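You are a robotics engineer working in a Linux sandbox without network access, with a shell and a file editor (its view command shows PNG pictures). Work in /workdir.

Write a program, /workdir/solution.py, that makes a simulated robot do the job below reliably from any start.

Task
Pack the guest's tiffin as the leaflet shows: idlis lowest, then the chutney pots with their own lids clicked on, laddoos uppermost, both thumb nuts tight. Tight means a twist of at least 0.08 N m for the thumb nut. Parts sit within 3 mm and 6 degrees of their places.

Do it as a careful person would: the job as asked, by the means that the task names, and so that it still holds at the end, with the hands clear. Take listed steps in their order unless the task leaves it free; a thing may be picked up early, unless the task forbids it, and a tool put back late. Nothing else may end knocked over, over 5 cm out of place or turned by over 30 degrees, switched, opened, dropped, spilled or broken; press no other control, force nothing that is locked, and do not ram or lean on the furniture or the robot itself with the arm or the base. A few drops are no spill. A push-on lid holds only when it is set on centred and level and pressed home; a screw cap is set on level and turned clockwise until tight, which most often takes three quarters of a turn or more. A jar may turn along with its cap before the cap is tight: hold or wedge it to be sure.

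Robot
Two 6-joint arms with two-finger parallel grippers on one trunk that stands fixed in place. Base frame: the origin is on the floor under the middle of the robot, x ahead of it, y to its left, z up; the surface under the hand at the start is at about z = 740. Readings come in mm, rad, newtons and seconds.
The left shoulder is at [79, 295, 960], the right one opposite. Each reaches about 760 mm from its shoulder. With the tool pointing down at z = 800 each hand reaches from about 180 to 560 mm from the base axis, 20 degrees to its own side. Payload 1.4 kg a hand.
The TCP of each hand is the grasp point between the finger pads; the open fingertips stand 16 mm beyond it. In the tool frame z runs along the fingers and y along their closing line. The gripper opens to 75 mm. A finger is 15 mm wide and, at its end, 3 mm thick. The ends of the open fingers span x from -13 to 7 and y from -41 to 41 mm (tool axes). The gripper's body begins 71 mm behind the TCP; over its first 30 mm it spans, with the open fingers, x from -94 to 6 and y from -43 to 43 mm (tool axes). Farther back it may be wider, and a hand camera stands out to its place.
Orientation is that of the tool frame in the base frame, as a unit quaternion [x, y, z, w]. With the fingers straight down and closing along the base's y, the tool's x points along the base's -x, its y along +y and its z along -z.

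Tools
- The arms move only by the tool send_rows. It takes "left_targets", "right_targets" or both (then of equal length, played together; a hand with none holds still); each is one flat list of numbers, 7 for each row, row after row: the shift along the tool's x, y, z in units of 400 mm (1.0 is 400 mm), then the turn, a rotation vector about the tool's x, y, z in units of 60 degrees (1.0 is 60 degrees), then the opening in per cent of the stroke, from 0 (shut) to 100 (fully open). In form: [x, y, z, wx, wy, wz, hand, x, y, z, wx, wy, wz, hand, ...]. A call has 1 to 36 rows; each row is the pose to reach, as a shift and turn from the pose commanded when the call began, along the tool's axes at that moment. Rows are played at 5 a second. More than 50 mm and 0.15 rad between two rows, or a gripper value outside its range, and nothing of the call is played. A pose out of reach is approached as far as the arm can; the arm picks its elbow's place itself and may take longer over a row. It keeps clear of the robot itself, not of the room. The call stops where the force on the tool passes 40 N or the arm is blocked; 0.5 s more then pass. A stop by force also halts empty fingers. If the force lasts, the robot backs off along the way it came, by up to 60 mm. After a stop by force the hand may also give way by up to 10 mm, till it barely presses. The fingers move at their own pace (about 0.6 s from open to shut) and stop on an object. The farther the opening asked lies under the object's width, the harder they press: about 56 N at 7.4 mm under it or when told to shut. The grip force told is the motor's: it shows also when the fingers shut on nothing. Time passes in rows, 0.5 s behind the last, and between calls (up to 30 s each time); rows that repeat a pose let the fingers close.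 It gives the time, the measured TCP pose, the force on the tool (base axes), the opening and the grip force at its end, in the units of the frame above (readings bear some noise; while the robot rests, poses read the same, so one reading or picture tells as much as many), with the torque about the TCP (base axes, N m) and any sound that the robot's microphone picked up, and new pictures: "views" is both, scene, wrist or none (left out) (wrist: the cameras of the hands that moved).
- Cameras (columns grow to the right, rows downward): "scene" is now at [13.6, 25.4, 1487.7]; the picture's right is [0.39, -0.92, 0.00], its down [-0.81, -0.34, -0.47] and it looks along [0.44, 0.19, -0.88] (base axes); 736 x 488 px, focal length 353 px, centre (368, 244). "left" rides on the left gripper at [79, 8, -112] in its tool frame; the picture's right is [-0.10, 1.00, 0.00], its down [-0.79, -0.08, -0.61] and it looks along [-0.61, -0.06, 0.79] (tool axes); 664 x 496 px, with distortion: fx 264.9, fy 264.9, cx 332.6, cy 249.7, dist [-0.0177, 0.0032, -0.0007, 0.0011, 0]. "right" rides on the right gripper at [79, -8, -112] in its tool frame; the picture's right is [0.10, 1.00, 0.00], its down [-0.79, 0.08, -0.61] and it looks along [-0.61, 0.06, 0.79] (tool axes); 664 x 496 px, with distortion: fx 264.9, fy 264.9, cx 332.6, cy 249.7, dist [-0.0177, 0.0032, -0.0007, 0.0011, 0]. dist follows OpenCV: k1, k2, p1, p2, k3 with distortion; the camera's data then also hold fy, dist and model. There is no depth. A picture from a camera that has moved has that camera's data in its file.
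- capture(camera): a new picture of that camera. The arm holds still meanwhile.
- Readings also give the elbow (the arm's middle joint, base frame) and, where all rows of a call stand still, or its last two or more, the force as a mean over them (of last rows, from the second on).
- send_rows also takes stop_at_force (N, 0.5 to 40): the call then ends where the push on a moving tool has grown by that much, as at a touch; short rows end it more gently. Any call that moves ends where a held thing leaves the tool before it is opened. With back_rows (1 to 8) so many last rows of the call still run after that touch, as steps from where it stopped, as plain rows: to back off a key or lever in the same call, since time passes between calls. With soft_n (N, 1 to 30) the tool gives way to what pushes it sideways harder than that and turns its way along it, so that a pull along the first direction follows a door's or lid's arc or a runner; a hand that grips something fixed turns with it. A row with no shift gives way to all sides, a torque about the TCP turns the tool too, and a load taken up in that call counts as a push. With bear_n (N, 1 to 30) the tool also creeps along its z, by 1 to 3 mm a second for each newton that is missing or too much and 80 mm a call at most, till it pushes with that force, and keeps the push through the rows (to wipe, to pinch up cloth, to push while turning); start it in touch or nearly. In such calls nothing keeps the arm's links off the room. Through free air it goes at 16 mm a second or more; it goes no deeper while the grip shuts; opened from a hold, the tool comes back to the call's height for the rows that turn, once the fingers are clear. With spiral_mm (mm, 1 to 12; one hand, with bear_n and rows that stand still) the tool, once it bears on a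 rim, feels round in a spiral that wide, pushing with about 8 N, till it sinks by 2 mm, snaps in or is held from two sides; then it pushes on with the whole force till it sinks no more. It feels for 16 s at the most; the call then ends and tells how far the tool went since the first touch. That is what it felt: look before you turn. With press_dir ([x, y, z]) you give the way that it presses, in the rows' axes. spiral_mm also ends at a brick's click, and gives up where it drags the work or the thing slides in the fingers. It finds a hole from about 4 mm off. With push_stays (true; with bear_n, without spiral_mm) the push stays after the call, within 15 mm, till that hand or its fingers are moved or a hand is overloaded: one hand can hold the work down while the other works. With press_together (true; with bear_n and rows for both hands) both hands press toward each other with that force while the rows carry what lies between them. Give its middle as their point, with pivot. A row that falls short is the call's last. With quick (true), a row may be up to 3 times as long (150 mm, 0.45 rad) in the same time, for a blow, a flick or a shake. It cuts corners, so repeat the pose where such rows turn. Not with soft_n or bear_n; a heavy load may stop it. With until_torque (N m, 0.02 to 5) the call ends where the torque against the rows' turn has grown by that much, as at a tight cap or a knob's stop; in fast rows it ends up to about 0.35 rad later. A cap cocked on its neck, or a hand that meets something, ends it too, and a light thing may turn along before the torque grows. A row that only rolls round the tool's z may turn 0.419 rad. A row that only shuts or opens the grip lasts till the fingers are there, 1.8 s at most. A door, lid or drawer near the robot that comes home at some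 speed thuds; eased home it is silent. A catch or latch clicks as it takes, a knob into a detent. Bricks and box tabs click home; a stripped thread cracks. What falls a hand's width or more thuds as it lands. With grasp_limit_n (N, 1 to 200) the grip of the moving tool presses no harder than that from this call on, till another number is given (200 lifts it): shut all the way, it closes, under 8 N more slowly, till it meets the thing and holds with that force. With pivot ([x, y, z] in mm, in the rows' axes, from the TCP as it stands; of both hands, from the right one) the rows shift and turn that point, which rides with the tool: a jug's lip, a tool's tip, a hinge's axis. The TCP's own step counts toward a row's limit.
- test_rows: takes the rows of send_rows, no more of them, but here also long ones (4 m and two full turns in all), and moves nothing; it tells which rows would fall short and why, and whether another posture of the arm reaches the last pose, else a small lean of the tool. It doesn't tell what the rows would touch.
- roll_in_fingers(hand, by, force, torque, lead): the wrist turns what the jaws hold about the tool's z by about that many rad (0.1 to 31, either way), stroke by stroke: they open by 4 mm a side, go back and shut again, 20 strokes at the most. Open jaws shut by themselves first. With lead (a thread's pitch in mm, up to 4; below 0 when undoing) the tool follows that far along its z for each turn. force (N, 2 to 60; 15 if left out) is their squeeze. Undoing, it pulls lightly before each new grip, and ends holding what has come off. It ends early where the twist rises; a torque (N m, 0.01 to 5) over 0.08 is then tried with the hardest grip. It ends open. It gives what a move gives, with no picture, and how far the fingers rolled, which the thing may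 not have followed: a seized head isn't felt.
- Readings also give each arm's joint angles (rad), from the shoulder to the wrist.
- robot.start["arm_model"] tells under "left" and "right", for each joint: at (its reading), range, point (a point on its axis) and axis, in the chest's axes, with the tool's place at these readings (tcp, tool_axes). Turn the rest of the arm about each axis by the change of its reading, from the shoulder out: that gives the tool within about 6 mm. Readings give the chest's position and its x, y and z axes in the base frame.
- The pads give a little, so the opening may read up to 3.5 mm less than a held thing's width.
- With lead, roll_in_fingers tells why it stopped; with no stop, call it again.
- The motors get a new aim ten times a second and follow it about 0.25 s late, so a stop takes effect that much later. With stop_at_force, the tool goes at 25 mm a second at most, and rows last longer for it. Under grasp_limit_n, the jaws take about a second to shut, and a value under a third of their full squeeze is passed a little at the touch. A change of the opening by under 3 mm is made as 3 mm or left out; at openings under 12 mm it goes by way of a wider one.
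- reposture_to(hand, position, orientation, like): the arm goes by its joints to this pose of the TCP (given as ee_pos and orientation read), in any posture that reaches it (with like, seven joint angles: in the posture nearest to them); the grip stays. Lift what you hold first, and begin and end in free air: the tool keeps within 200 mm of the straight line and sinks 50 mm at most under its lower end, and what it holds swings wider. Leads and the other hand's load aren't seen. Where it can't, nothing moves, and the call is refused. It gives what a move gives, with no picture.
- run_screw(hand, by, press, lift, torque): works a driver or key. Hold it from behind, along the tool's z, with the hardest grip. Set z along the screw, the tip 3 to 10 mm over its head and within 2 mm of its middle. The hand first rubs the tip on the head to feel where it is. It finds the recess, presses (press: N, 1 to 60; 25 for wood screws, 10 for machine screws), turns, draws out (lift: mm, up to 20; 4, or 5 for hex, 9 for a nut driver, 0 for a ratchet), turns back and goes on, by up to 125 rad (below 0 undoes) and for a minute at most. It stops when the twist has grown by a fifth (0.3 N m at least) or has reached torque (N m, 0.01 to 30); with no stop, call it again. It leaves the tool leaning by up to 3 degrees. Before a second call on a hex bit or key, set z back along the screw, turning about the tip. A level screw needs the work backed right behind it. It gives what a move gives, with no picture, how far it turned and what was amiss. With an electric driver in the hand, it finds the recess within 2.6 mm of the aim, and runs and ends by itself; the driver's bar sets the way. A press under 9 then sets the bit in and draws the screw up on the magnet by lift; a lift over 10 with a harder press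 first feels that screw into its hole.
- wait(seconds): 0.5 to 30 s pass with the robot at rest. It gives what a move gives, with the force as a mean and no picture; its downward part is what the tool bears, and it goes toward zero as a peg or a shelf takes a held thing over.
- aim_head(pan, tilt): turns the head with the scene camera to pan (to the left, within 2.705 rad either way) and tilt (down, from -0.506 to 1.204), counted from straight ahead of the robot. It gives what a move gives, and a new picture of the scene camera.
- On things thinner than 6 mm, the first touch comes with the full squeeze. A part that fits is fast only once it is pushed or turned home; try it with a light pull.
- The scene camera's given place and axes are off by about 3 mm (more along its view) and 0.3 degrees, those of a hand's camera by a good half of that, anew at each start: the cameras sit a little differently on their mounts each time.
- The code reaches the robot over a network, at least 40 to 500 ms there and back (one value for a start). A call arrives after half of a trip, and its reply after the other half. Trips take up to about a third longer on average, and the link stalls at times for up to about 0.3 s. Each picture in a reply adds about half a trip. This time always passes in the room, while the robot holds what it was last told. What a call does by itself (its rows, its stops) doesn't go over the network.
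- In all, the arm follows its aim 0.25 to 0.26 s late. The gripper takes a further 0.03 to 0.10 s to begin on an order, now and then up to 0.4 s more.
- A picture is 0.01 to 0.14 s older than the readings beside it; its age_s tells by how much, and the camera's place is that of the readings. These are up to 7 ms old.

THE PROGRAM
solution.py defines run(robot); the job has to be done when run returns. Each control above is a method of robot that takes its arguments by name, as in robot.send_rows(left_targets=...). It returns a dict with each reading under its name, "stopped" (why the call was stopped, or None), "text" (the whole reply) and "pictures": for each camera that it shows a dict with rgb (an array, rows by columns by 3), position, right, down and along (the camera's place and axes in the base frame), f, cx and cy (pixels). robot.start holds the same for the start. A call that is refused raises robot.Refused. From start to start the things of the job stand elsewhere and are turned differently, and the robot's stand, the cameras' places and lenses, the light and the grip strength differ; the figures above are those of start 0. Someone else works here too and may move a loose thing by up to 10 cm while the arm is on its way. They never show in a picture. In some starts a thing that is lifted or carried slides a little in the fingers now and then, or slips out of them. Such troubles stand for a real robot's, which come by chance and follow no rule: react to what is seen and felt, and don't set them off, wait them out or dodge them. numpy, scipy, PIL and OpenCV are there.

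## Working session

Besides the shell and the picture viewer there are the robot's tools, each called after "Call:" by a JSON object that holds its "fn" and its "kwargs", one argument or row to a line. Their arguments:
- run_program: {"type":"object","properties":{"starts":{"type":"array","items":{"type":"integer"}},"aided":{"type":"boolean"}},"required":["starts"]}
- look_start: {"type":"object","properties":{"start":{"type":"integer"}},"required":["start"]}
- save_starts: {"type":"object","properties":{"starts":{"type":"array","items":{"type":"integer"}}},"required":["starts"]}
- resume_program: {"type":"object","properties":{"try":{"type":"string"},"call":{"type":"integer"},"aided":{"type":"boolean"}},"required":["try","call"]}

Start 0 reads:
clock: 0.0
left_ee_pos: [324.9, 225.3, 963.3]
left_orientation: [-0.001, 1.0, -0.004, 0.003]
left_ft_force: [0.4, 0.3, -0.3]
left_ft_torque: [-0.02, 0.04, -0.01]
left_width: 75.0
left_grip_force: 0.0
left_joint angles: [0.234, 0.169, 0.0, 1.707, 1.258, 1.566, 0.236]
left_elbow: [122.9, 285.0, 1220.0]
right_ee_pos: [286.6, -423.6, 1006.0]
right_orientation: [0.0, 1.0, -0.009, -0.004]
right_ft_force: [-0.6, 0.1, 0.1]
right_ft_torque: [-0.03, 0.04, 0.01]
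right_width: 75.0
right_grip_force: 0.1
right_joint angles: [-0.417, 0.101, 0.0, 1.618, 1.424, 1.59, -0.419]
right_elbow: [102.1, -318.9, 1223.0]
chest position: [0.0, 0.1, 960.1]
chest axes: [[1.0, -0.0004, 0.0], [0.0004, 1.0, 0.0], [0.0, 0.0, 1.0]]
head pan, tilt: [0.403, 1.077]
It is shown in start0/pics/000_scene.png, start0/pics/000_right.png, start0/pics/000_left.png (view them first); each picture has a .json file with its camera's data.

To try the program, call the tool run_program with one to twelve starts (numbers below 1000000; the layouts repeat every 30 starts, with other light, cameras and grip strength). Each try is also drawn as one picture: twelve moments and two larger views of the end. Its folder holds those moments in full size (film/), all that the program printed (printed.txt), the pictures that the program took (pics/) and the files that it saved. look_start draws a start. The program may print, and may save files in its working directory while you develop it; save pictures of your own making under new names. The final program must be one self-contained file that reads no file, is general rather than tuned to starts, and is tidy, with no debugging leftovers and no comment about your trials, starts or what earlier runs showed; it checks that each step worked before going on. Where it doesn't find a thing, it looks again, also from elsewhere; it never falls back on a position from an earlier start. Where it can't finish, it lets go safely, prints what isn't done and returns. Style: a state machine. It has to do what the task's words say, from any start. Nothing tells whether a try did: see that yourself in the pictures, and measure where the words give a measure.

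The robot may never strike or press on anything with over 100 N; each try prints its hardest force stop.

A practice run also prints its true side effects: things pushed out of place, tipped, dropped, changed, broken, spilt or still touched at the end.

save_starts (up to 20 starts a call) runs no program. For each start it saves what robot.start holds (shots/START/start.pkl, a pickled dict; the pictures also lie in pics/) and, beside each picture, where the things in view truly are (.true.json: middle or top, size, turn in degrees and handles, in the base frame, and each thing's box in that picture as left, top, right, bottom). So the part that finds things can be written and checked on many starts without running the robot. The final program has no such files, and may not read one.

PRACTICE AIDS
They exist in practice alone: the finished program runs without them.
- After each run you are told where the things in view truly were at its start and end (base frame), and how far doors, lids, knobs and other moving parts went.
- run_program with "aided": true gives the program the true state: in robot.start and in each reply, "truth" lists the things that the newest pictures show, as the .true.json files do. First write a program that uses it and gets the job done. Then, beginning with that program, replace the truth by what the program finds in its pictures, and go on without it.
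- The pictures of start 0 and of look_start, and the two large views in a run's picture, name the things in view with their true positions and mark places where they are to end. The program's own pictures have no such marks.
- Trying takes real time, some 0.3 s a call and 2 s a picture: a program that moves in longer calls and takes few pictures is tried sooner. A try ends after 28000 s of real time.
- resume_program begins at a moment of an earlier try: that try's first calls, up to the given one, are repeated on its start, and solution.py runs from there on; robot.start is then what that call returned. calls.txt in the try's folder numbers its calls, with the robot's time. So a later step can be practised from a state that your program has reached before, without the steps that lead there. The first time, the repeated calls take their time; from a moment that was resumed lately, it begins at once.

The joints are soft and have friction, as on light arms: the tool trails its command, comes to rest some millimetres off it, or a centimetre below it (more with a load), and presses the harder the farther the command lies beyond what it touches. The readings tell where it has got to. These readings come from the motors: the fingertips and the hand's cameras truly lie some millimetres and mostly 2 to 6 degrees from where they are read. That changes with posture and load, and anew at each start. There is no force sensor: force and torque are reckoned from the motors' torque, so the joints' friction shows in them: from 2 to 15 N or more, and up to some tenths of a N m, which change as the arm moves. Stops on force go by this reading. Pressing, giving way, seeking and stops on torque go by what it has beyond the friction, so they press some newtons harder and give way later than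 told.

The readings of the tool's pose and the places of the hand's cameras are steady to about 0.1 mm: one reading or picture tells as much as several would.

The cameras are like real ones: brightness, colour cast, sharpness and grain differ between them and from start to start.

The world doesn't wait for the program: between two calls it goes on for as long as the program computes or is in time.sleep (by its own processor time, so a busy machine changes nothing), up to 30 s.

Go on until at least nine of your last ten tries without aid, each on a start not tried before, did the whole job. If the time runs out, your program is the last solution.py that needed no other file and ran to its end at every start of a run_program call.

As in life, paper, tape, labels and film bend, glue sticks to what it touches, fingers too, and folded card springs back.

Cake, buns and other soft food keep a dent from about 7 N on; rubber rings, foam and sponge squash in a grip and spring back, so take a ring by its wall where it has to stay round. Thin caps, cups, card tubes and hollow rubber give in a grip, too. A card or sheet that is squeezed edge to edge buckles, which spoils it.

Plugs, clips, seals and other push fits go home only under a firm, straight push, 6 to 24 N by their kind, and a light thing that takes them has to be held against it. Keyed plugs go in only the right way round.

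```bash
cd /workdir; ls -laR . | head -50; cat start0/pics/*.json; nproc; free -g; python3 -V
```

```text
.:
total 16
drwxr-xr-x  4 agent agent 4096 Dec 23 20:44 .
drwxr-xr-x 22 root  root  4096 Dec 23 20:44 ..
drwxr-xr-x  2 agent agent 4096 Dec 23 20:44 pics
drwxr-xr-x  3 agent agent 4096 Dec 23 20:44 start0

./pics:
total 8
drwxr-xr-x 2 agent agent 4096 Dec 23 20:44 .
drwxr-xr-x 4 agent agent 4096 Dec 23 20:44 ..

./start0:
total 12
drwxr-xr-x 3 agent agent 4096 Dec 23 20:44 .
drwxr-xr-x 4 agent agent 4096 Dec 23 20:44 ..
drwxr-xr-x 2 agent agent 4096 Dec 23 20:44 pics

./start0/pics:
total 1256
drwxr-xr-x 2 agent agent   4096 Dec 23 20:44 .
drwxr-xr-x 3 agent agent   4096 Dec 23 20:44 ..
-rw-r--r-- 1 agent agent    276 Jan  1  1970 000_left.json
-rw-r--r-- 1 agent agent 348091 Jan  1  1970 000_left.png
-rw-r--r-- 1 agent agent    276 Jan  1  1970 000_right.json
-rw-r--r-- 1 agent agent 411790 Jan  1  1970 000_right.png
-rw-r--r-- 1 agent agent    194 Jan  1  1970 000_scene.json
-rw-r--r-- 1 agent agent 501760 Jan  1  1970 000_scene.png
{"position": [246.0, 234.2, 1074.2], "right": [0.0973, 0.9952, -0.0065], "down": [0.7845, -0.0727, 0.6159], "along": [0.6125, -0.065, -0.7879], "f": 264.9, "cx": 332.6, "cy": 249.7, "fy": 264.9, "dist": [-0.0177, 0.0032, -0.0007, 0.0011, 0], "model": "radial", "age_s": 0.055}{"position": [208.7, -429.2, 1119.1], "right": [-0.0969, 0.9952, -0.0157], "down": [0.7925, 0.0866, 0.6037], "along": [0.6022, 0.0461, -0.797], "f": 264.9, "cx": 332.6, "cy": 249.7, "fy": 264.9, "dist": [-0.0177, 0.0032, -0.0007, 0.0011, 0], "model": "radial", "age_s": 0.026}{"position": [13.6, 25.4, 1487.7], "right": [0.3912, -0.9203, 0.0], "down": [-0.8101, -0.3444, -0.4744], "along": [0.4366, 0.1856, -0.8803], "f": 352.9, "cx": 368.0, "cy": 244.0, "age_s": 0.048}2
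               total        used        free      shared  buff/cache   available
Mem:               3           0           3           0           0           3
Swap:              0           0           0
Python 3.13.15
```

View /workdir/start0/pics/000_scene.png

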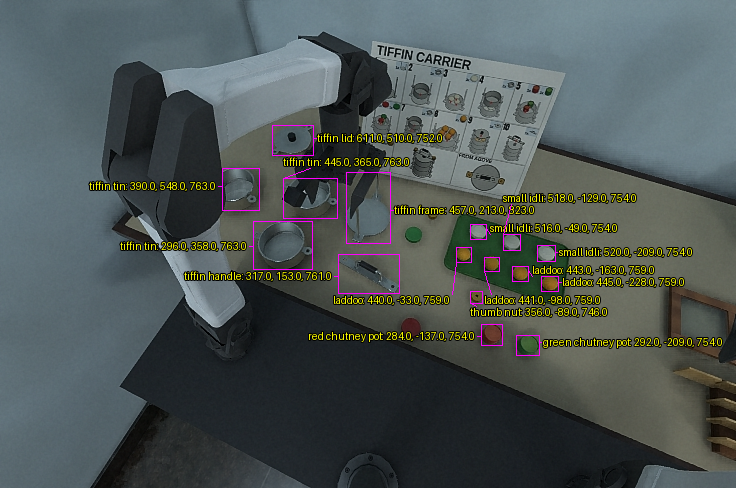

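View /workdir/start0/pics/000_left.png

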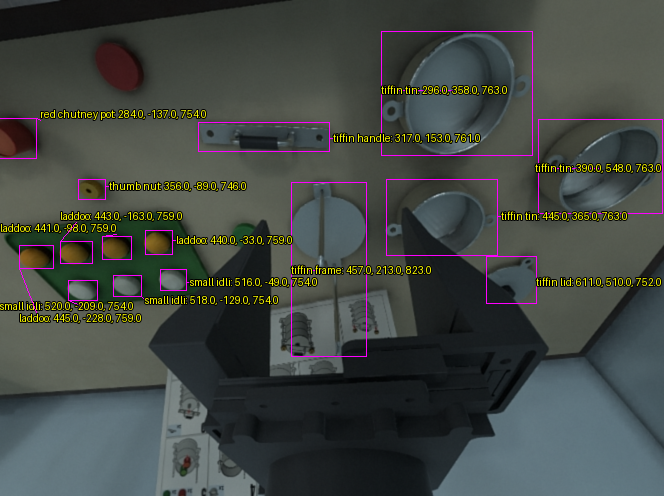

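View /workdir/start0/pics/000_right.png

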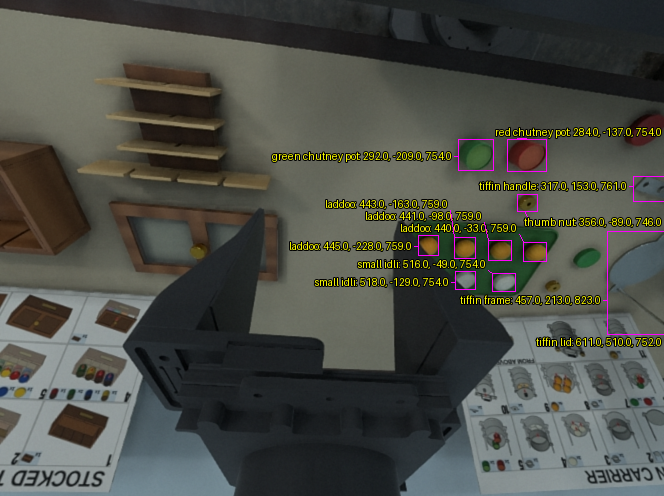

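Call:
{"fn": "save_starts", "kwargs": {
  "starts": [0,1,2,3,4,5,6,7,8,9,10,11,12,13,14,15,16,17,18,19]
}}

```text
shots/0: start.pkl, pics/000_scene.true.json, pics/000_right.true.json, pics/000_left.true.json
shots/1: start.pkl, pics/000_scene.true.json, pics/000_right.true.json, pics/000_left.true.json
shots/2: start.pkl, pics/000_scene.true.json, pics/000_right.true.json, pics/000_left.true.json
shots/3: start.pkl, pics/000_scene.true.json, pics/000_right.true.json, pics/000_left.true.json
shots/4: start.pkl, pics/000_scene.true.json, pics/000_right.true.json, pics/000_left.true.json
shots/5: start.pkl, pics/000_scene.true.json, pics/000_right.true.json, pics/000_left.true.json
shots/6: start.pkl, pics/000_scene.true.json, pics/000_right.true.json, pics/000_left.true.json
shots/7: start.pkl, pics/000_scene.true.json, pics/000_right.true.json, pics/000_left.true.json
shots/8: start.pkl, pics/000_scene.true.json, pics/000_right.true.json, pics/000_left.true.json
shots/9: start.pkl, pics/000_scene.true.json, pics/000_right.true.json, pics/000_left.true.json
shots/10: start.pkl, pics/000_scene.true.json, pics/000_right.true.json, pics/000_left.true.json
shots/11: start.pkl, pics/000_scene.true.json, pics/000_right.true.json, pics/000_left.true.json
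shots/12: start.pkl, pics/000_scene.true.json, pics/000_right.true.json, pics/000_left.true.json
shots/13: start.pkl, pics/000_scene.true.json, pics/000_right.true.json, pics/000_left.true.json
shots/14: start.pkl, pics/000_scene.true.json, pics/000_right.true.json, pics/000_left.true.json
shots/15: start.pkl, pics/000_scene.true.json, pics/000_right.true.json, pics/000_left.true.json
shots/16: start.pkl, pics/000_scene.true.json, pics/000_right.true.json, pics/000_left.true.json
shots/17: start.pkl, pics/000_scene.true.json, pics/000_right.true.json, pics/000_left.true.json
shots/18: start.pkl, pics/000_scene.true.json, pics/000_right.true.json, pics/000_left.true.json
shots/19: start.pkl, pics/000_scene.true.json, pics/000_right.true.json, pics/000_left.true.json
```

Call:
{"fn": "save_starts", "kwargs": {
  "starts": [20,21,22,23,24,25,26,27,28,29]
}}

```text
shots/20: start.pkl, pics/000_scene.true.json, pics/000_right.true.json, pics/000_left.true.json
shots/21: start.pkl, pics/000_scene.true.json, pics/000_right.true.json, pics/000_left.true.json
shots/22: start.pkl, pics/000_scene.true.json, pics/000_right.true.json, pics/000_left.true.json
shots/23: start.pkl, pics/000_scene.true.json, pics/000_right.true.json, pics/000_left.true.json
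shots/24: start.pkl, pics/000_scene.true.json, pics/000_right.true.json, pics/000_left.true.json
shots/25: start.pkl, pics/000_scene.true.json, pics/000_right.true.json, pics/000_left.true.json
shots/26: start.pkl, pics/000_scene.true.json, pics/000_right.true.json, pics/000_left.true.json
shots/27: start.pkl, pics/000_scene.true.json, pics/000_right.true.json, pics/000_left.true.json
shots/28: start.pkl, pics/000_scene.true.json, pics/000_right.true.json, pics/000_left.true.json
shots/29: start.pkl, pics/000_scene.true.json, pics/000_right.true.json, pics/000_left.true.json
```

```bash
cd /workdir; ls shots/0 shots/0/pics; cat shots/0/pics/000_scene.true.json; echo; python3 -c "
import pickle
d=pickle.load(open('shots/0/start.pkl','rb'))
for k,v in d.items():
    if k=='pictures':
        for c,p in v.items(): print(c,{a:(b if a!='rgb' else b.shape) for a,b in p.items()})
    else: print(k,repr(v))
"; pip list 2>/dev/null
```

```text
shots/0:
pics
start.pkl

shots/0/pics:
000_left.json
000_left.png
000_left.true.json
000_right.json
000_right.png
000_right.true.json
000_scene.json
000_scene.png
000_scene.true.json
{"time_s": 0.0, "things": [{"name": "tiffin frame", "centre": [457.0, 213.0, 823.0], "size": [150.0, 110.0, 166.0], "yaw": -178.0, "tilt": 0, "foot_top_z": [740.0, 905.0], "box": [346, 172, 390, 243]}, {"name": "tiffin tin", "centre": [296.0, 358.0, 763.0], "size": [147.0, 105.0, 46.0], "yaw": -86.0, "tilt": 0, "foot_top_z": [740.0, 786.0], "box": [253, 221, 312, 269]}, {"name": "tiffin tin", "centre": [390.0, 548.0, 763.0], "size": [147.0, 105.0, 46.0], "yaw": 75.0, "tilt": 0, "foot_top_z": [740.0, 786.0], "box": [222, 168, 259, 210]}, {"name": "tiffin tin", "centre": [445.0, 365.0, 763.0], "size": [147.0, 105.0, 46.0], "yaw": -90.0, "tilt": 0, "foot_top_z":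 [740.0, 786.0], "box": [283, 178, 337, 218]}, {"name": "tiffin lid", "centre": [611.0, 510.0, 752.0], "size": [147.0, 105.0, 25.0], "yaw": 160.0, "tilt": 0, "foot_top_z": [740.0, 765.0], "box": [272, 125, 313, 155]}, {"name": "tiffin handle", "centre": [317.0, 153.0, 761.0], "size": [150.0, 22.0, 43.0], "yaw": -98.0, "tilt": 0, "foot_top_z": [740.0, 783.0], "box": [338, 254, 399, 293]}, {"name": "small idli", "centre": [516.0, -49.0, 754.0], "size": [40.0, 40.0, 20.0], "yaw": -89.0, "tilt": 0, "foot_top_z": [744.0, 764.0], "box": [470, 224, 486, 239]}, {"name": "small idli", "centre": [518.0, -129.0, 754.0], "size": [40.0, 40.0, 20.0], "yaw": -89.0, "tilt": 0, "foot_top_z": [744.0, 764.0], "box": [503, 234, 520, 250]}, {"name": "small idli", "centre": [520.0, -209.0, 754.0], "size": [40.0, 40.0, 20.0], "yaw": -89.0, "tilt": 0, "foot_top_z": [744.0, 764.0], "box": [537, 245, 555, 261]}, {"name": "laddoo", "centre": [440.0, -33.0, 759.0], "size": [33.0, 33.0, 31.0], "yaw": -89.0, "tilt": 0, "foot_top_z": [744.0, 775.0], "box": [456, 247, 471, 262]}, {"name": "laddoo", "centre": [441.0, -98.0, 759.0], "size": [33.0, 33.0, 31.0], "yaw": -89.0, "tilt": 0, "foot_top_z": [744.0, 775.0], "box": [484, 257, 499, 271]}, {"name": "laddoo", "centre": [443.0, -163.0, 759.0], "size": [33.0, 33.0, 31.0], "yaw": -89.0, "tilt": 0, "foot_top_z": [744.0, 775.0], "box": [512, 266, 528, 281]}, {"name": "laddoo", "centre": [445.0, -228.0, 759.0], "size": [33.0, 33.0, 31.0], "yaw": -89.0, "tilt": 0, "foot_top_z": [744.0, 775.0], "box": [541, 276, 558, 291]}, {"name": "green chutney pot", "centre": [292.0, -209.0, 754.0], "size": [36.0, 36.0, 28.0], "yaw": 111.0, "tilt": 0, "foot_top_z": [740.0, 768.0], "box": [516, 335, 539, 355]}, {"name": "red chutney pot", "centre": [284.0, -137.0, 754.0],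 "size": [36.0, 36.0, 28.0], "yaw": -10.0, "tilt": 0, "foot_top_z": [740.0, 768.0], "box": [481, 324, 502, 345]}, {"name": "thumb nut", "centre": [356.0, -89.0, 746.0], "size": [24.0, 24.0, 12.0], "yaw": 149.0, "tilt": 0, "foot_top_z": [740.0, 752.0], "box": [470, 291, 482, 303]}]}
stopped None
text 'clock: 0.0\nleft_ee_pos: [324.9, 225.3, 963.3]\nleft_orientation: [-0.001, 1.0, -0.004, 0.003]\nleft_ft_force: [0.4, 0.3, -0.3]\nleft_ft_torque: [-0.02, 0.04, -0.01]\nleft_width: 75.0\nleft_grip_force: 0.0\nleft_joint angles: [0.234, 0.169, 0.0, 1.707, 1.258, 1.566, 0.236]\nleft_elbow: [122.9, 285.0, 1220.0]\nright_ee_pos: [286.6, -423.6, 1006.0]\nright_orientation: [0.0, 1.0, -0.009, -0.004]\nright_ft_force: [-0.6, 0.1, 0.1]\nright_ft_torque: [-0.03, 0.04, 0.01]\nright_width: 75.0\nright_grip_force: 0.1\nright_joint angles: [-0.417, 0.101, 0.0, 1.618, 1.424, 1.59, -0.419]\nright_elbow: [102.1, -318.9, 1223.0]\nchest position: [0.0, 0.1, 960.1]\nchest axes: [[1.0, -0.0004, 0.0], [0.0004, 1.0, 0.0], [0.0, 0.0, 1.0]]\nhead pan, tilt: [0.403, 1.077]'
clock 0.0
left_ee_pos [324.9, 225.3, 963.3]
left_orientation [-0.001, 1.0, -0.004, 0.003]
left_ft_force [0.4, 0.3, -0.3]
left_ft_torque [-0.02, 0.04, -0.01]
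left_width 75.0
left_grip_force 0.0
left_joint angles [0.234, 0.169, 0.0, 1.707, 1.258, 1.566, 0.236]
left_elbow [122.9, 285.0, 1220.0]
right_ee_pos [286.6, -423.6, 1006.0]
right_orientation [0.0, 1.0, -0.009, -0.004]
right_ft_force [-0.6, 0.1, 0.1]
right_ft_torque [-0.03, 0.04, 0.01]
right_width 75.0
right_grip_force 0.1
right_joint angles [-0.417, 0.101, 0.0, 1.618, 1.424, 1.59, -0.419]
right_elbow [102.1, -318.9, 1223.0]
chest position [0.0, 0.1, 960.1]
chest axes [[1.0, -0.0004, 0.0], [0.0004, 1.0, 0.0], [0.0, 0.0, 1.0]]
head pan, tilt [0.403, 1.077]
scene {'position': array([  13.6,   25.4, 1487.7]), 'right': array([ 0.3912, -0.9203,  0.    ]), 'down': array([-0.8101, -0.3444, -0.4744]), 'along': array([ 0.4366,  0.1856, -0.8803]), 'f': 352.9, 'cx': 368.0, 'cy': 244.0, 'age_s': 0.048, 'rgb': (488, 736, 3)}
right {'position': array([ 208.7, -429.2, 1119.1]), 'right': array([-0.0969,  0.9952, -0.0157]), 'down': array([0.7925, 0.0866, 0.6037]), 'along': array([ 0.6022,  0.0461, -0.797 ]), 'f': 264.9, 'cx': 332.6, 'cy': 249.7, 'fy': 264.9, 'dist': array([-0.0177,  0.0032, -0.0007,  0.0011,  0.    ]), 'model': 'radial', 'age_s': 0.026, 'rgb': (496, 664, 3)}
left {'position': array([ 246. ,  234.2, 1074.2]), 'right': array([ 0.0973,  0.9952, -0.0065]), 'down': array([ 0.7845, -0.0727,  0.6159]), 'along': array([ 0.6125, -0.065 , -0.7879]), 'f': 264.9, 'cx': 332.6, 'cy': 249.7, 'fy': 264.9, 'dist': array([-0.0177,  0.0032, -0.0007,  0.0011,  0.    ]), 'model': 'radial', 'age_s': 0.055, 'rgb': (496, 664, 3)}
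arm_model {'left': {'at': [0.23422, 0.16895, 0.0, 1.70763, 1.25821, 1.56539, 0.23579], 'range': [[-2.58309, 3.01942], [-1.53589, 2.05949], [0.0, 0.0], [0.03491, 3.05433], [-1.53589, 1.53589], [0.03491, 3.10669], [-2.05949, 2.05949]], 'point': [[60.0, 300.0, -40.9], [79.4, 295.3, 0.0], [79.4, 295.3, 0.0], [122.6, 285.0, 260.2], [367.5, 226.6, 243.7], [406.4, 217.3, 170.0], [368.2, 226.3, 134.4]], 'axis': [[0.0, 0.0, -1.0], [0.2321, 0.9727, 0.0], [0.0, 0.0, 0.0], [0.2321, 0.9727, 0.0], [0.2321, 0.9727, 0.0], [0.9727, -0.2321, 0.0068], [-0.0054, 0.0069, 1.0]], 'slides': [False, False, False, False, False, False, False], 'tcp': [324.9, 225.3, 3.2], 'tool_axes': [[-1.0, -0.0015, -0.0054], [-0.0015, 1.0, -0.0069], [0.0054, -0.0069, -1.0]]}, 'right': {'at': [-0.41748, 0.10071, 0.0, 1.61809, 1.42332, 1.58912, -0.41801], 'range': [[-2.58309, 3.01942], [-1.53589, 2.05949], [0.0, 0.0], [0.03491, 3.05433], [-1.53589, 1.53589], [0.03491, 3.10669], [-2.05949, 2.05949]], 'point': [[60.0, -300.0, -40.9], [78.3, -308.1, 0.0], [78.3, -308.1, 0.0], [102.5, -318.8, 262.7], [332.1, -420.7, 285.9], [368.2, -436.7, 211.9], [331.8, -421.3, 176.6]], 'axis': [[0.0, 0.0, 1.0], [0.4055, 0.9141, 0.0], [0.0, 0.0, 0.0], [0.4055, 0.9141, 0.0], [0.4055, 0.9141, 0.0], [-0.9141, 0.4055, 0.0004], [-0.0078, -0.0166, -0.9998]], 'slides': [False, False, False, False, False, False, False], 'tcp': [286.8, -423.5, 46.0], 'tool_axes': [[-1.0, -0.0005, 0.0079], [-0.0006, 0.9999, -0.0166], [-0.0078, -0.0166, -0.9998]]}}
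```

```bash
cd /workdir; python3 -c "
import json,glob,pickle
for s in range(30):
    seen={}
    for c in ['scene','left','right']:
        d=json.load(open(f'shots/{s}/pics/000_{c}.true.json'))
        for t in d['things']:
            seen[(t['name'],tuple(t['centre']))]=t
    if s<4:
      print('---',s)
      for k in sorted(seen): t=seen[k]; print(t['name'],t['centre'],t['size'],t['yaw'],t['tilt'],t['foot_top_z'],{a:b for a,b in t.items() if a not in('name','centre','size','yaw','tilt','foot_top_z','box')})
"; python3 -c "import cv2,scipy,numpy,PIL; print(cv2.__version__,scipy.__version__,numpy.__version__,PIL.__version__)"; python3 -c "import matplotlib" ; python3 -c "import torch"; python3 -c "import sklearn"; python3 -c "import numba"; which gcc g++ cc
```

```text
--- 0
green chutney pot [292.0, -209.0, 754.0] [36.0, 36.0, 28.0] 111.0 0 [740.0, 768.0] {}
laddoo [440.0, -33.0, 759.0] [33.0, 33.0, 31.0] -89.0 0 [744.0, 775.0] {}
laddoo [441.0, -98.0, 759.0] [33.0, 33.0, 31.0] -89.0 0 [744.0, 775.0] {}
laddoo [443.0, -163.0, 759.0] [33.0, 33.0, 31.0] -89.0 0 [744.0, 775.0] {}
laddoo [445.0, -228.0, 759.0] [33.0, 33.0, 31.0] -89.0 0 [744.0, 775.0] {}
red chutney pot [284.0, -137.0, 754.0] [36.0, 36.0, 28.0] -10.0 0 [740.0, 768.0] {}
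small idli [516.0, -49.0, 754.0] [40.0, 40.0, 20.0] -89.0 0 [744.0, 764.0] {}
small idli [518.0, -129.0, 754.0] [40.0, 40.0, 20.0] -89.0 0 [744.0, 764.0] {}
small idli [520.0, -209.0, 754.0] [40.0, 40.0, 20.0] -89.0 0 [744.0, 764.0] {}
thumb nut [356.0, -89.0, 746.0] [24.0, 24.0, 12.0] 149.0 0 [740.0, 752.0] {}
tiffin frame [457.0, 213.0, 823.0] [150.0, 110.0, 166.0] -178.0 0 [740.0, 905.0] {}
tiffin handle [317.0, 153.0, 761.0] [150.0, 22.0, 43.0] -98.0 0 [740.0, 783.0] {}
tiffin lid [611.0, 510.0, 752.0] [147.0, 105.0, 25.0] 160.0 0 [740.0, 765.0] {}
tiffin tin [296.0, 358.0, 763.0] [147.0, 105.0, 46.0] -86.0 0 [740.0, 786.0] {}
tiffin tin [390.0, 548.0, 763.0] [147.0, 105.0, 46.0] 75.0 0 [740.0, 786.0] {}
tiffin tin [445.0, 365.0, 763.0] [147.0, 105.0, 46.0] -90.0 0 [740.0, 786.0] {}
--- 1
green chutney pot [396.0, -97.0, 754.0] [36.0, 36.0, 28.0] -135.0 0 [740.0, 768.0] {}
laddoo [543.0, 6.0, 759.0] [33.0, 33.0, 31.0] -87.0 0 [744.0, 775.0] {}
laddoo [546.0, -59.0, 759.0] [33.0, 33.0, 31.0] -87.0 0 [744.0, 775.0] {}
laddoo [549.0, -124.0, 759.0] [33.0, 33.0, 31.0] -87.0 0 [744.0, 775.0] {}
laddoo [552.0, -188.0, 759.0] [33.0, 33.0, 31.0] -87.0 0 [744.0, 775.0] {}
red chutney pot [266.0, -143.0, 754.0] [36.0, 36.0, 28.0] -39.0 0 [740.0, 768.0] {}
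small idli [620.0, -8.0, 754.0] [40.0, 40.0, 20.0] -87.0 0 [744.0, 764.0] {}
small idli [624.0, -88.0, 754.0] [40.0, 40.0, 20.0] -87.0 0 [744.0, 764.0] {}
small idli [628.0, -168.0, 754.0] [40.0, 40.0, 20.0] -87.0 0 [744.0, 764.0] {}
thumb nut [334.0, 74.0, 746.0] [24.0, 24.0, 12.0] -64.0 0 [740.0, 752.0] {}
tiffin frame [508.0, 150.0, 823.0] [150.0, 110.0, 166.0] -151.0 0 [740.0, 905.0] {}
tiffin handle [339.0, 220.0, 761.0] [150.0, 22.0, 43.0] -93.0 0 [740.0, 783.0] {}
tiffin lid [603.0, 578.0, 752.0] [147.0, 105.0, 25.0] -38.0 0 [740.0, 765.0] {}
tiffin tin [342.0, 396.0, 763.0] [147.0, 105.0, 46.0] -93.0 0 [740.0, 786.0] {}
tiffin tin [412.0, 663.0, 763.0] [147.0, 105.0, 46.0] -169.0 0 [740.0, 786.0] {}
tiffin tin [552.0, 339.0, 763.0] [147.0, 105.0, 46.0] 46.0 0 [740.0, 786.0] {}
--- 2
green chutney pot [243.0, 181.0, 754.0] [36.0, 36.0, 28.0] -143.0 0 [740.0, 768.0] {}
laddoo [386.0, -152.0, 759.0] [33.0, 33.0, 31.0] -90.0 0 [744.0, 775.0] {}
laddoo [386.0, -87.0, 759.0] [33.0, 33.0, 31.0] -90.0 0 [744.0, 775.0] {}
laddoo [386.0, -22.0, 759.0] [33.0, 33.0, 31.0] -90.0 0 [744.0, 775.0] {}
laddoo [386.0, 43.0, 759.0] [33.0, 33.0, 31.0] -90.0 0 [744.0, 775.0] {}
red chutney pot [214.0, -203.0, 754.0] [36.0, 36.0, 28.0] 78.0 0 [740.0, 768.0] {}
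small idli [462.0, -135.0, 754.0] [40.0, 40.0, 20.0] -90.0 0 [744.0, 764.0] {}
small idli [462.0, -55.0, 754.0] [40.0, 40.0, 20.0] -90.0 0 [744.0, 764.0] {}
small idli [462.0, 25.0, 754.0] [40.0, 40.0, 20.0] -90.0 0 [744.0, 764.0] {}
thumb nut [212.0, 23.0, 746.0] [24.0, 24.0, 12.0] -98.0 0 [740.0, 752.0] {}
tiffin frame [467.0, 232.0, 823.0] [150.0, 110.0, 166.0] 118.0 0 [740.0, 905.0] {}
tiffin handle [254.0, 119.0, 761.0] [150.0, 22.0, 43.0] 1.0 0 [740.0, 783.0] {}
tiffin lid [543.0, 606.0, 752.0] [147.0, 105.0, 25.0] -101.0 0 [740.0, 765.0] {}
tiffin tin [248.0, 378.0, 763.0] [147.0, 105.0, 46.0] 107.0 0 [740.0, 786.0] {}
tiffin tin [271.0, 571.0, 763.0] [147.0, 105.0, 46.0] 0.0 0 [740.0, 786.0] {}
tiffin tin [395.0, 415.0, 763.0] [147.0, 105.0, 46.0] -90.0 0 [740.0, 786.0] {}
--- 3
green chutney pot [262.0, -243.0, 754.0] [36.0, 36.0, 28.0] 68.0 0 [740.0, 768.0] {}
laddoo [443.0, -219.0, 759.0] [33.0, 33.0, 31.0] -100.0 0 [744.0, 775.0] {}
laddoo [455.0, -155.0, 759.0] [33.0, 33.0, 31.0] -100.0 0 [744.0, 775.0] {}
laddoo [467.0, -91.0, 759.0] [33.0, 33.0, 31.0] -100.0 0 [744.0, 775.0] {}
laddoo [478.0, -27.0, 759.0] [33.0, 33.0, 31.0] -100.0 0 [744.0, 775.0] {}
red chutney pot [302.0, -160.0, 754.0] [36.0, 36.0, 28.0] 97.0 0 [740.0, 768.0] {}
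small idli [521.0, -216.0, 754.0] [40.0, 40.0, 20.0] -100.0 0 [744.0, 764.0] {}
small idli [536.0, -137.0, 754.0] [40.0, 40.0, 20.0] -100.0 0 [744.0, 764.0] {}
small idli [550.0, -59.0, 754.0] [40.0, 40.0, 20.0] -100.0 0 [744.0, 764.0] {}
thumb nut [279.0, -25.0, 746.0] [24.0, 24.0, 12.0] 30.0 0 [740.0, 752.0] {}
tiffin frame [435.0, 156.0, 823.0] [150.0, 110.0, 166.0] -81.0 0 [740.0, 905.0] {}
tiffin handle [269.0, 218.0, 761.0] [150.0, 22.0, 43.0] -2.0 0 [740.0, 783.0] {}
tiffin lid [619.0, 566.0, 752.0] [147.0, 105.0, 25.0] 96.0 0 [740.0, 765.0] {}
tiffin tin [306.0, 572.0, 763.0] [147.0, 105.0, 46.0] 40.0 0 [740.0, 786.0] {}
tiffin tin [345.0, 352.0, 763.0] [147.0, 105.0, 46.0] -79.0 0 [740.0, 786.0] {}
tiffin tin [518.0, 402.0, 763.0] [147.0, 105.0, 46.0] 0.0 0 [740.0, 786.0] {}
4.12.0 1.16.1 2.3.5 12.3.0Traceback (most recent call last):
  File "<string>", line 1, in <module>
    import matplotlib
ModuleNotFoundError: No module named 'matplotlib'
Traceback (most recent call last):
  File "<string>", line 1, in <module>
    import torch
ModuleNotFoundError: No module named 'torch'
Traceback (most recent call last):
  File "<string>", line 1, in <module>
    import sklearn
ModuleNotFoundError: No module named 'sklearn'
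Traceback (most recent call last):
  File "<string>", line 1, in <module>
    import numba
ModuleNotFoundError: No module named 'numba'
which: no gcc in (/usr/local/sbin:/usr/local/bin:/usr/sbin:/usr/bin:/sbin:/bin)
which: no g++ in (/usr/local/sbin:/usr/local/bin:/usr/sbin:/usr/bin:/sbin:/bin)
which: no cc in (/usr/local/sbin:/usr/local/bin:/usr/sbin:/usr/bin:/sbin:/bin)
```

```bash
cd /workdir; python3 -c "
from PIL import Image
ims=[Image.open(f'shots/{s}/pics/000_scene.png') for s in [1,2,3,4]]
W=Image.new('RGB',(736*2,488*2))
for i,im in enumerate(ims): W.paste(im,((i%2)*736,(i//2)*488))
W.save('/tmp/m.png')
"
```

```text
(no output)
```

View /tmp/m.png

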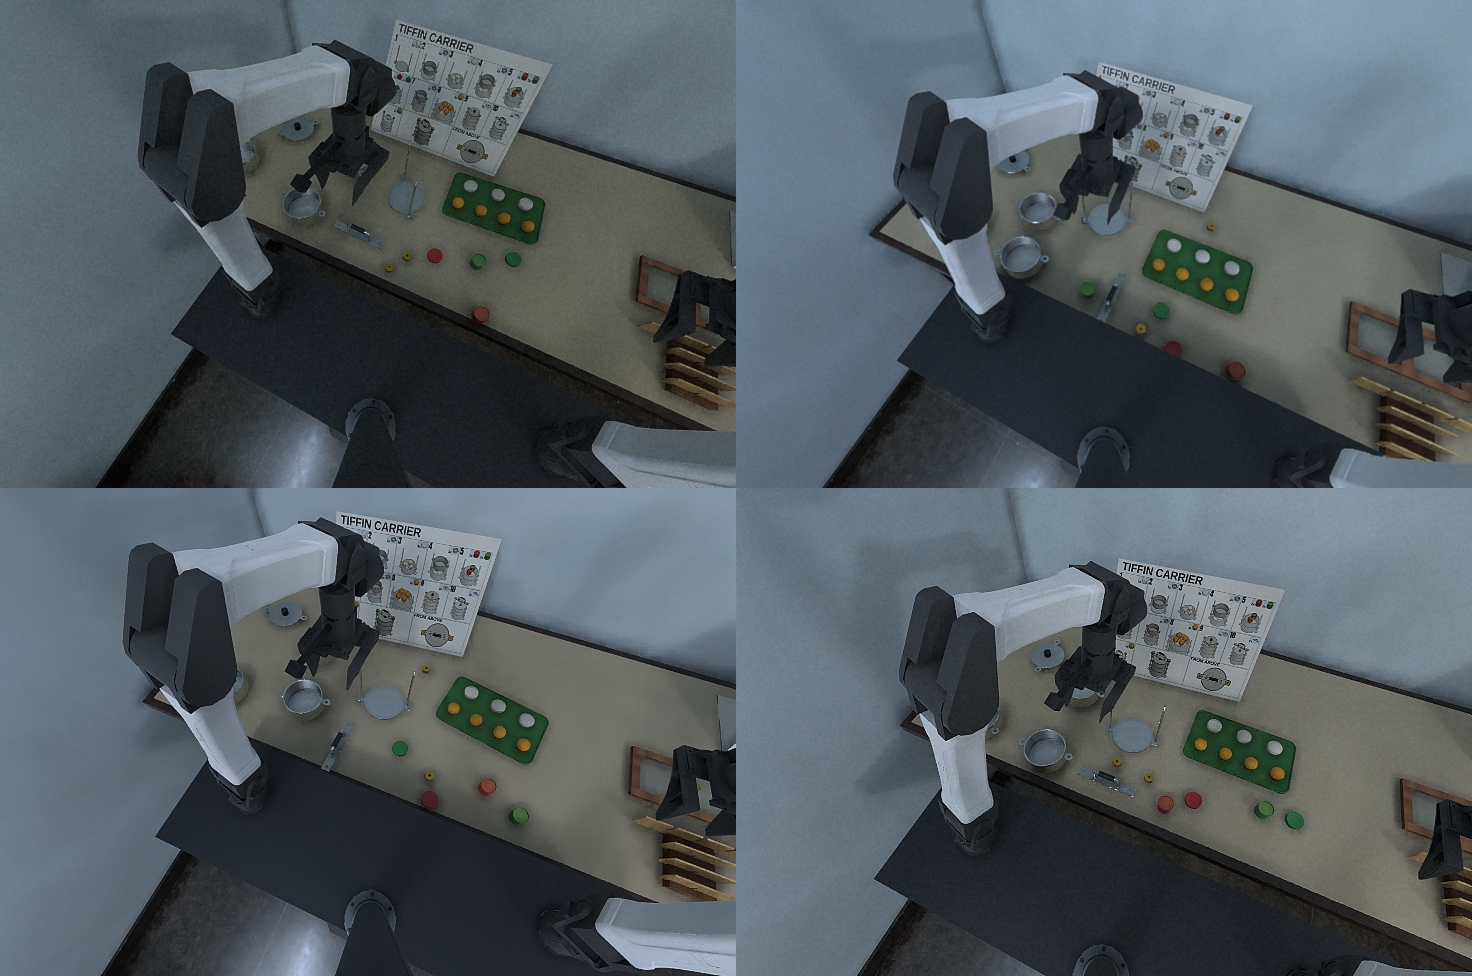

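```bash
cd /workdir; python3 -c "
from PIL import Image
im=Image.open('shots/1/pics/000_scene.png').crop((365,10,565,190)).resize((1200,1080),Image.LANCZOS); im.save('/tmp/m.png')
"
python3 -c "
import json,glob,pickle,numpy as np
from collections import defaultdict
A=defaultdict(list)
for s in range(30):
    seen={}
    for c in ['scene','left','right']:
        d=json.load(open(f'shots/{s}/pics/000_{c}.true.json'))
        for t in d['things']:
            seen[(t['name'],tuple(t['centre']))]=t
    for k,t in seen.items(): A[k[0]].append(t['centre']+[t['yaw']]+t['size'])
    d=pickle.load(open(f'shots/{s}/start.pkl','rb'))
    f=[t for k,t in seen.items() if k[0]=='tiffin frame'][0]
    print(s,len(seen),f['centre'],f['yaw'],d['left_ee_pos'],d['right_ee_pos'],d['head pan, tilt'],d['pictures']['scene']['f'],d['pictures']['left']['f'])
for k,v in A.items():
    v=np.array(v); print(k,len(v),v.min(0),v.max(0))
"
```

```text
0 16 [457.0, 213.0, 823.0] -178.0 [324.9, 225.3, 963.3] [286.6, -423.6, 1006.0] [0.403, 1.077] 352.9 264.9
1 16 [508.0, 150.0, 823.0] -151.0 [313.8, 243.1, 963.6] [286.6, -418.8, 959.6] [0.449, 1.126] 299.1 264.9
2 16 [467.0, 232.0, 823.0] 118.0 [334.0, 209.0, 962.9] [293.5, -409.1, 960.9] [0.442, 1.065] 305.7 264.9
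3 16 [435.0, 156.0, 823.0] -81.0 [321.5, 233.5, 962.4] [285.7, -429.6, 961.0] [0.394, 1.124] 306.8 264.9
4 16 [458.0, 129.0, 823.0] 93.0 [343.8, 202.6, 963.0] [277.2, -442.5, 961.8] [0.412, 1.026] 321.9 264.9
5 16 [468.0, 86.0, 823.0] 98.0 [301.7, 148.5, 963.6] [265.5, -458.5, 961.8] [0.239, 1.061] 322.0 264.9
6 16 [480.0, 104.0, 823.0] 93.0 [348.7, 185.4, 963.6] [269.2, -455.0, 962.0] [0.202, 1.136] 330.0 264.9
7 16 [468.0, 173.0, 823.0] 58.0 [375.8, 192.3, 968.3] [285.0, -428.9, 994.0] [0.478, 1.087] 305.4 264.9
8 16 [478.0, 124.0, 823.0] -9.0 [317.2, 236.2, 963.5] [292.4, -413.9, 962.2] [0.213, 1.134] 344.9 264.9
9 16 [564.0, 114.0, 823.0] 89.0 [240.6, 489.5, 962.9] [279.9, -439.4, 1010.6] [0.243, 1.054] 343.3 264.9
10 16 [527.0, 169.0, 823.0] -141.0 [350.7, 181.0, 962.2] [284.4, -426.0, 960.8] [0.194, 0.993] 312.5 264.9
11 16 [475.0, 99.0, 823.0] -178.0 [354.0, 175.1, 963.6] [282.6, -432.5, 997.2] [0.342, 1.152] 314.4 264.9
12 16 [475.0, 140.0, 823.0] -90.0 [285.8, 175.9, 1011.2] [273.2, -446.0, 960.2] [0.332, 0.998] 318.2 264.9
13 16 [398.0, 170.0, 823.0] -91.0 [312.2, 239.6, 961.9] [285.0, -424.5, 960.3] [0.274, 1.093] 374.9 264.9
14 16 [460.0, 140.0, 823.0] -92.0 [257.0, 473.3, 1009.0] [311.4, -121.4, 962.4] [0.131, 1.009] 351.0 264.9
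15 16 [444.0, 85.0, 823.0] -84.0 [256.1, 95.3, 1002.1] [309.5, -123.6, 962.1] [0.312, 1.066] 278.4 264.9
16 16 [415.0, 172.0, 823.0] 91.0 [309.2, 241.2, 1026.2] [295.4, -407.8, 962.4] [0.314, 1.075] 370.8 264.9
17 16 [524.0, 80.0, 823.0] 164.0 [316.3, 101.4, 964.1] [284.7, -174.3, 1019.3] [0.003, 1.016] 351.7 264.9
18 16 [377.0, 207.0, 823.0] 5.0 [291.5, 260.7, 993.7] [296.3, -400.1, 962.1] [0.229, 1.1] 365.2 264.9
19 16 [460.0, 124.0, 823.0] 119.0 [299.5, 149.2, 963.2] [281.1, -431.0, 959.7] [0.281, 1.126] 288.5 264.9
20 16 [474.0, 154.0, 823.0] -90.0 [368.3, 229.3, 962.2] [269.2, -450.1, 960.1] [0.183, 1.011] 327.1 264.9
21 16 [491.0, 67.0, 823.0] -100.0 [306.9, 130.6, 963.4] [299.9, -147.9, 1002.4] [0.213, 1.051] 353.2 264.9
22 16 [487.0, 2.0, 823.0] 85.0 [305.3, 130.8, 963.2] [245.9, -481.7, 992.0] [0.007, 1.033] 335.6 264.9
23 16 [552.0, 132.0, 823.0] 117.0 [312.2, 117.1, 988.2] [264.8, -460.5, 1016.2] [0.18, 1.131] 284.4 264.9
24 16 [375.0, 240.0, 823.0] -90.0 [282.6, 177.6, 1003.3] [323.4, -79.7, 962.5] [0.377, 1.093] 370.6 264.9
25 16 [425.0, 240.0, 823.0] -90.0 [321.8, 320.4, 1027.3] [301.9, -391.9, 959.8] [0.321, 1.103] 336.8 264.9
26 16 [503.0, 164.0, 823.0] -7.0 [335.1, 202.0, 963.6] [285.7, -420.2, 960.3] [0.164, 1.07] 320.1 264.9
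27 16 [505.0, 156.0, 823.0] 64.0 [337.7, 303.4, 999.0] [295.6, -407.7, 960.4] [0.503, 1.025] 320.3 264.9
28 16 [534.0, -5.0, 823.0] 169.0 [323.2, 81.9, 964.0] [244.2, -486.4, 962.0] [0.229, 1.141] 296.6 264.9
29 16 [488.0, 124.0, 823.0] -88.0 [290.0, 168.9, 997.2] [275.4, -442.7, 986.9] [0.147, 1.14] 362.3 264.9
tiffin frame 30 [ 375.   -5.  823. -178.  150.  110.  166.] [564. 240. 823. 169. 150. 110. 166.]
tiffin tin 89 [ 245.  171.  763. -177.  147.  105.   46.] [609. 665. 763. 178. 147. 105.  46.]
tiffin lid 30 [ 458.  406.  752. -180.  147.  105.   25.] [769. 682. 752. 177. 147. 105.  25.]
tiffin handle 30 [ 193.  -33.  761. -176.  150.   22.   43.] [606. 231. 761. 167. 150.  22.  43.]
small idli 90 [ 462. -363.  754. -101.   40.   40.   20.] [630.  25. 754. -78.  40.  40.  20.]
laddoo 119 [ 386. -368.  759. -101.   33.   33.   31.] [554.  43. 759. -78.  33.  33.  31.]
green chutney pot 30 [ 198. -430.  754. -179.   36.   36.   28.] [696. 236. 754. 178.  36.  36.  28.]
red chutney pot 30 [ 214. -384.  754. -153.   36.   36.   28.] [554.  73. 754. 178.  36.  36.  28.]
thumb nut 32 [ 212. -269.  746. -178.   24.   24.   12.] [549. 194. 746. 176.  24.  24.  12.]
```

View /tmp/m.png

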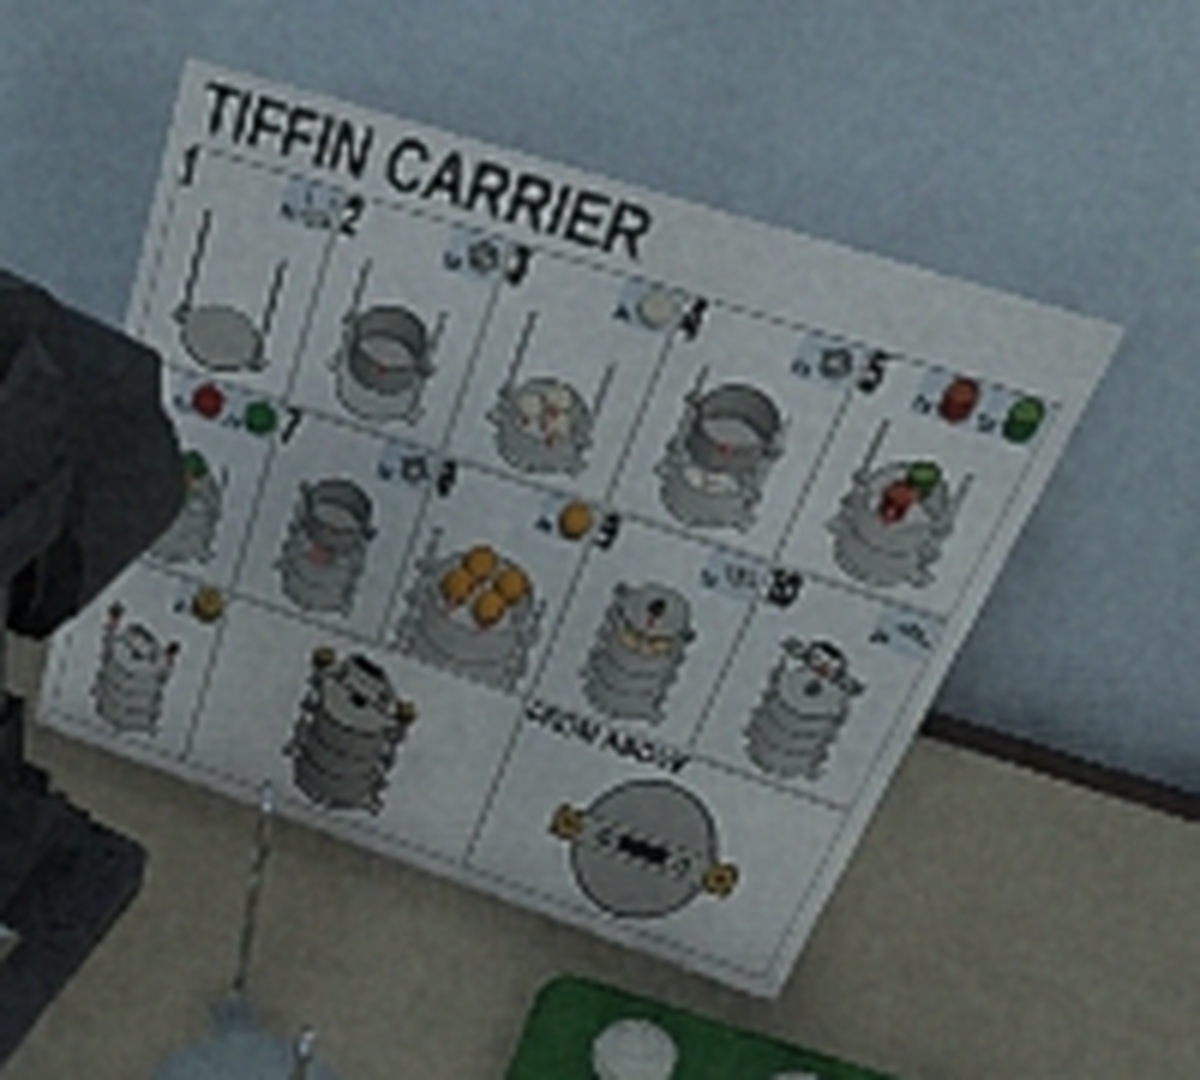

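```bash
cd /workdir; mkdir -p dev; cat > dev/truth.py <<'E'
import json,numpy as np
def things(s):
    seen={}
    for c in ['scene','left','right']:
        d=json.load(open(f'/workdir/shots/{s}/pics/000_{c}.true.json'))
        for t in d['things']:
            seen[(t['name'],tuple(t['centre']))]=t
    return list(seen.values())
E
python3 -c "
import sys; sys.path.insert(0,'dev')
from truth import *
for s in range(30):
    T=things(s)
    def d(t): 
        c=t['centre']; return '%d/%d'%(np.hypot(c[0]-60,c[1]-300),np.hypot(c[0]-60,c[1]+300))
    def dl(t): 
        c=t['centre']; return '%d'%(np.hypot(c[0]-60,c[1]-300))
    def dm(t): 
        c=t['centre']; return '%d'%min(np.hypot(c[0]-60,c[1]-300),np.hypot(c[0]-60,c[1]+300))
    g=lambda n,f:' '.join(f(t) for t in T if n in t['name'])
    print(s,'F',g('frame',d),'T',g('tin',dl),'L',g('lid',dl),'H',g('handle',d),'I',g('idli',dm),'P',g('pot',d),'N',g('nut',d))
"
```

```text
0 F 406/648 T 243 412 390 L 589 H 296/520 I 520 488 468 P 559/249 491/277 N 488/363
1 F 472/634 T 297 505 493 L 610 H 290/590 I 631 602 583 P 520/392 488/259 N 355/463
2 F 412/669 T 203 343 354 L 571 H 265/461 I 487 470 434 P 218/514 526/182 N 315/356
3 F 401/590 T 289 366 469 L 619 H 224/558 I 546 503 468 P 579/209 519/279 N 391/351
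4 F 433/585 T 251 343 471 L 587 H 292/503 I 557 527 508 P 618/329 394/376 N 345/530
5 F 460/561 T 197 416 444 L 555 H 287/453 I 509 494 492 P 637/285 333/374 N 434/253
6 F 463/582 T 297 374 490 L 572 H 303/532 I 554 523 503 P 571/644 542/237 N 502/294
7 F 427/624 T 333 506 L 624 H 315/499 I 641 610 585 P 527/315 720/442 N 576/408 522/451
8 F 453/595 T 233 256 409 L 525 H 271/474 I 529 492 466 P 647/258 363/343 N 393/450
9 F 537/652 T 343 406 552 L 639 H 333/517 I 554 530 518 P 439/435 514/391 N 604/336
10 F 485/661 T 300 458 441 L 663 H 381/545 I 593 558 534 P 437/378 503/354 N 656/329
11 F 461/575 T 282 351 491 L 519 H 305/495 I 560 531 513 P 449/319 704/336 N 588/353
12 F 444/604 T 286 390 477 L 605 H 287/522 I 550 522 506 P 378/349 767/377 N 347/541
13 F 362/578 T 246 394 424 L 588 H 201/519 I 497 453 421 P 490/723 534/606 N 439/270
14 F 430/594 T 282 428 496 L 688 H 284/501 I 554 536 530 P 542/690 785/395 N 542/609 442/325
15 F 440/543 T 217 390 380 L 560 H 286/486 I 509 482 469 P 358/435 612/226 N 501/365
16 F 377/590 T 241 360 428 L 631 H 226/465 I 504 469 445 P 512/251 415/474 N 357/435
17 F 513/599 T 300 450 451 L 645 H 370/523 I 550 525 513 P 690/348 570/327 N 435/316
18 F 330/597 T 222 401 387 L 545 H 314/473 I 520 500 493 P 509/652 419/400 N 481/528
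19 F 437/582 T 192 293 362 L 471 H 211/454 I 493 454 425 P 237/548 302/423 N 549/228
20 F 438/614 T 245 419 502 L 717 H 327/485 I 543 512 492 P 449/326 630/259 N 334/586
21 F 489/566 T 226 350 481 L 483 H 328/487 I 475 458 455 P 791/333 590/265 N 261/445
22 F 520/523 T 307 304 484 L 539 H 639/607 I 500 479 470 P 806/644 589/242 N 444/423
23 F 519/654 T 264 431 469 L 665 H 295/492 I 528 507 497 P 458/428 705/327 N 607/217
24 F 320/625 T 239 431 447 L 636 H 272/427 I 487 470 434 P 731/478 564/168 N 417/330
25 F 369/651 T 283 413 492 L 562 H 208/566 I 528 510 495 P 508/219 475/311 N 364/519
26 F 463/641 T 312 473 505 L 645 H 310/508 I 572 538 515 P 518/330 559/271 N 516/587
27 F 467/637 T 208 416 398 L 592 H 244/463 I 563 517 479 P 315/344 506/248 N 595/235
28 F 563/558 T 292 404 467 L 627 H 222/519 I 515 509 515 P 674/299 534/369 N 422/424
29 F 462/602 T 262 403 442 L 655 H 292/515 I 564 535 518 P 350/440 807/495 N 485/308
```

Call:
{"fn": "look_start", "kwargs": {
  "start": 9
}}

```text
clock: 0.0
left_ee_pos: [240.6, 489.5, 962.9]
left_orientation: [-0.002, 1.0, 0.009, -0.005]
left_ft_force: [-0.2, 0.3, -0.2]
left_ft_torque: [0.06, -0.02, 0.02]
left_width: 75.0
left_grip_force: 0.1
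left_joint angles: [-0.691, 0.082, 0.0, 1.81, 1.246, 1.59, -0.688]
left_elbow: [92.0, 325.9, 1223.1]
right_ee_pos: [279.9, -439.4, 1010.6]
right_orientation: [0.003, 1.0, -0.011, 0.0]
right_ft_force: [-0.1, -0.9, -0.1]
right_ft_torque: [-0.03, 0.0, 0.0]
right_width: 75.0
right_grip_force: 0.0
right_joint angles: [-0.475, 0.096, 0.0, 1.604, 1.431, 1.59, -0.469]
right_elbow: [99.9, -321.0, 1223.0]
chest position: [0.1, 0.0, 960.2]
chest axes: [[1.0, -0.0004, 0.0], [0.0004, 1.0, 0.0], [0.0, 0.0, 1.0]]
head pan, tilt: [0.243, 1.054]
pictures: runs/003_start9/pics/000_scene.png, runs/003_start9/pics/000_right.png, runs/003_start9/pics/000_left.png
```

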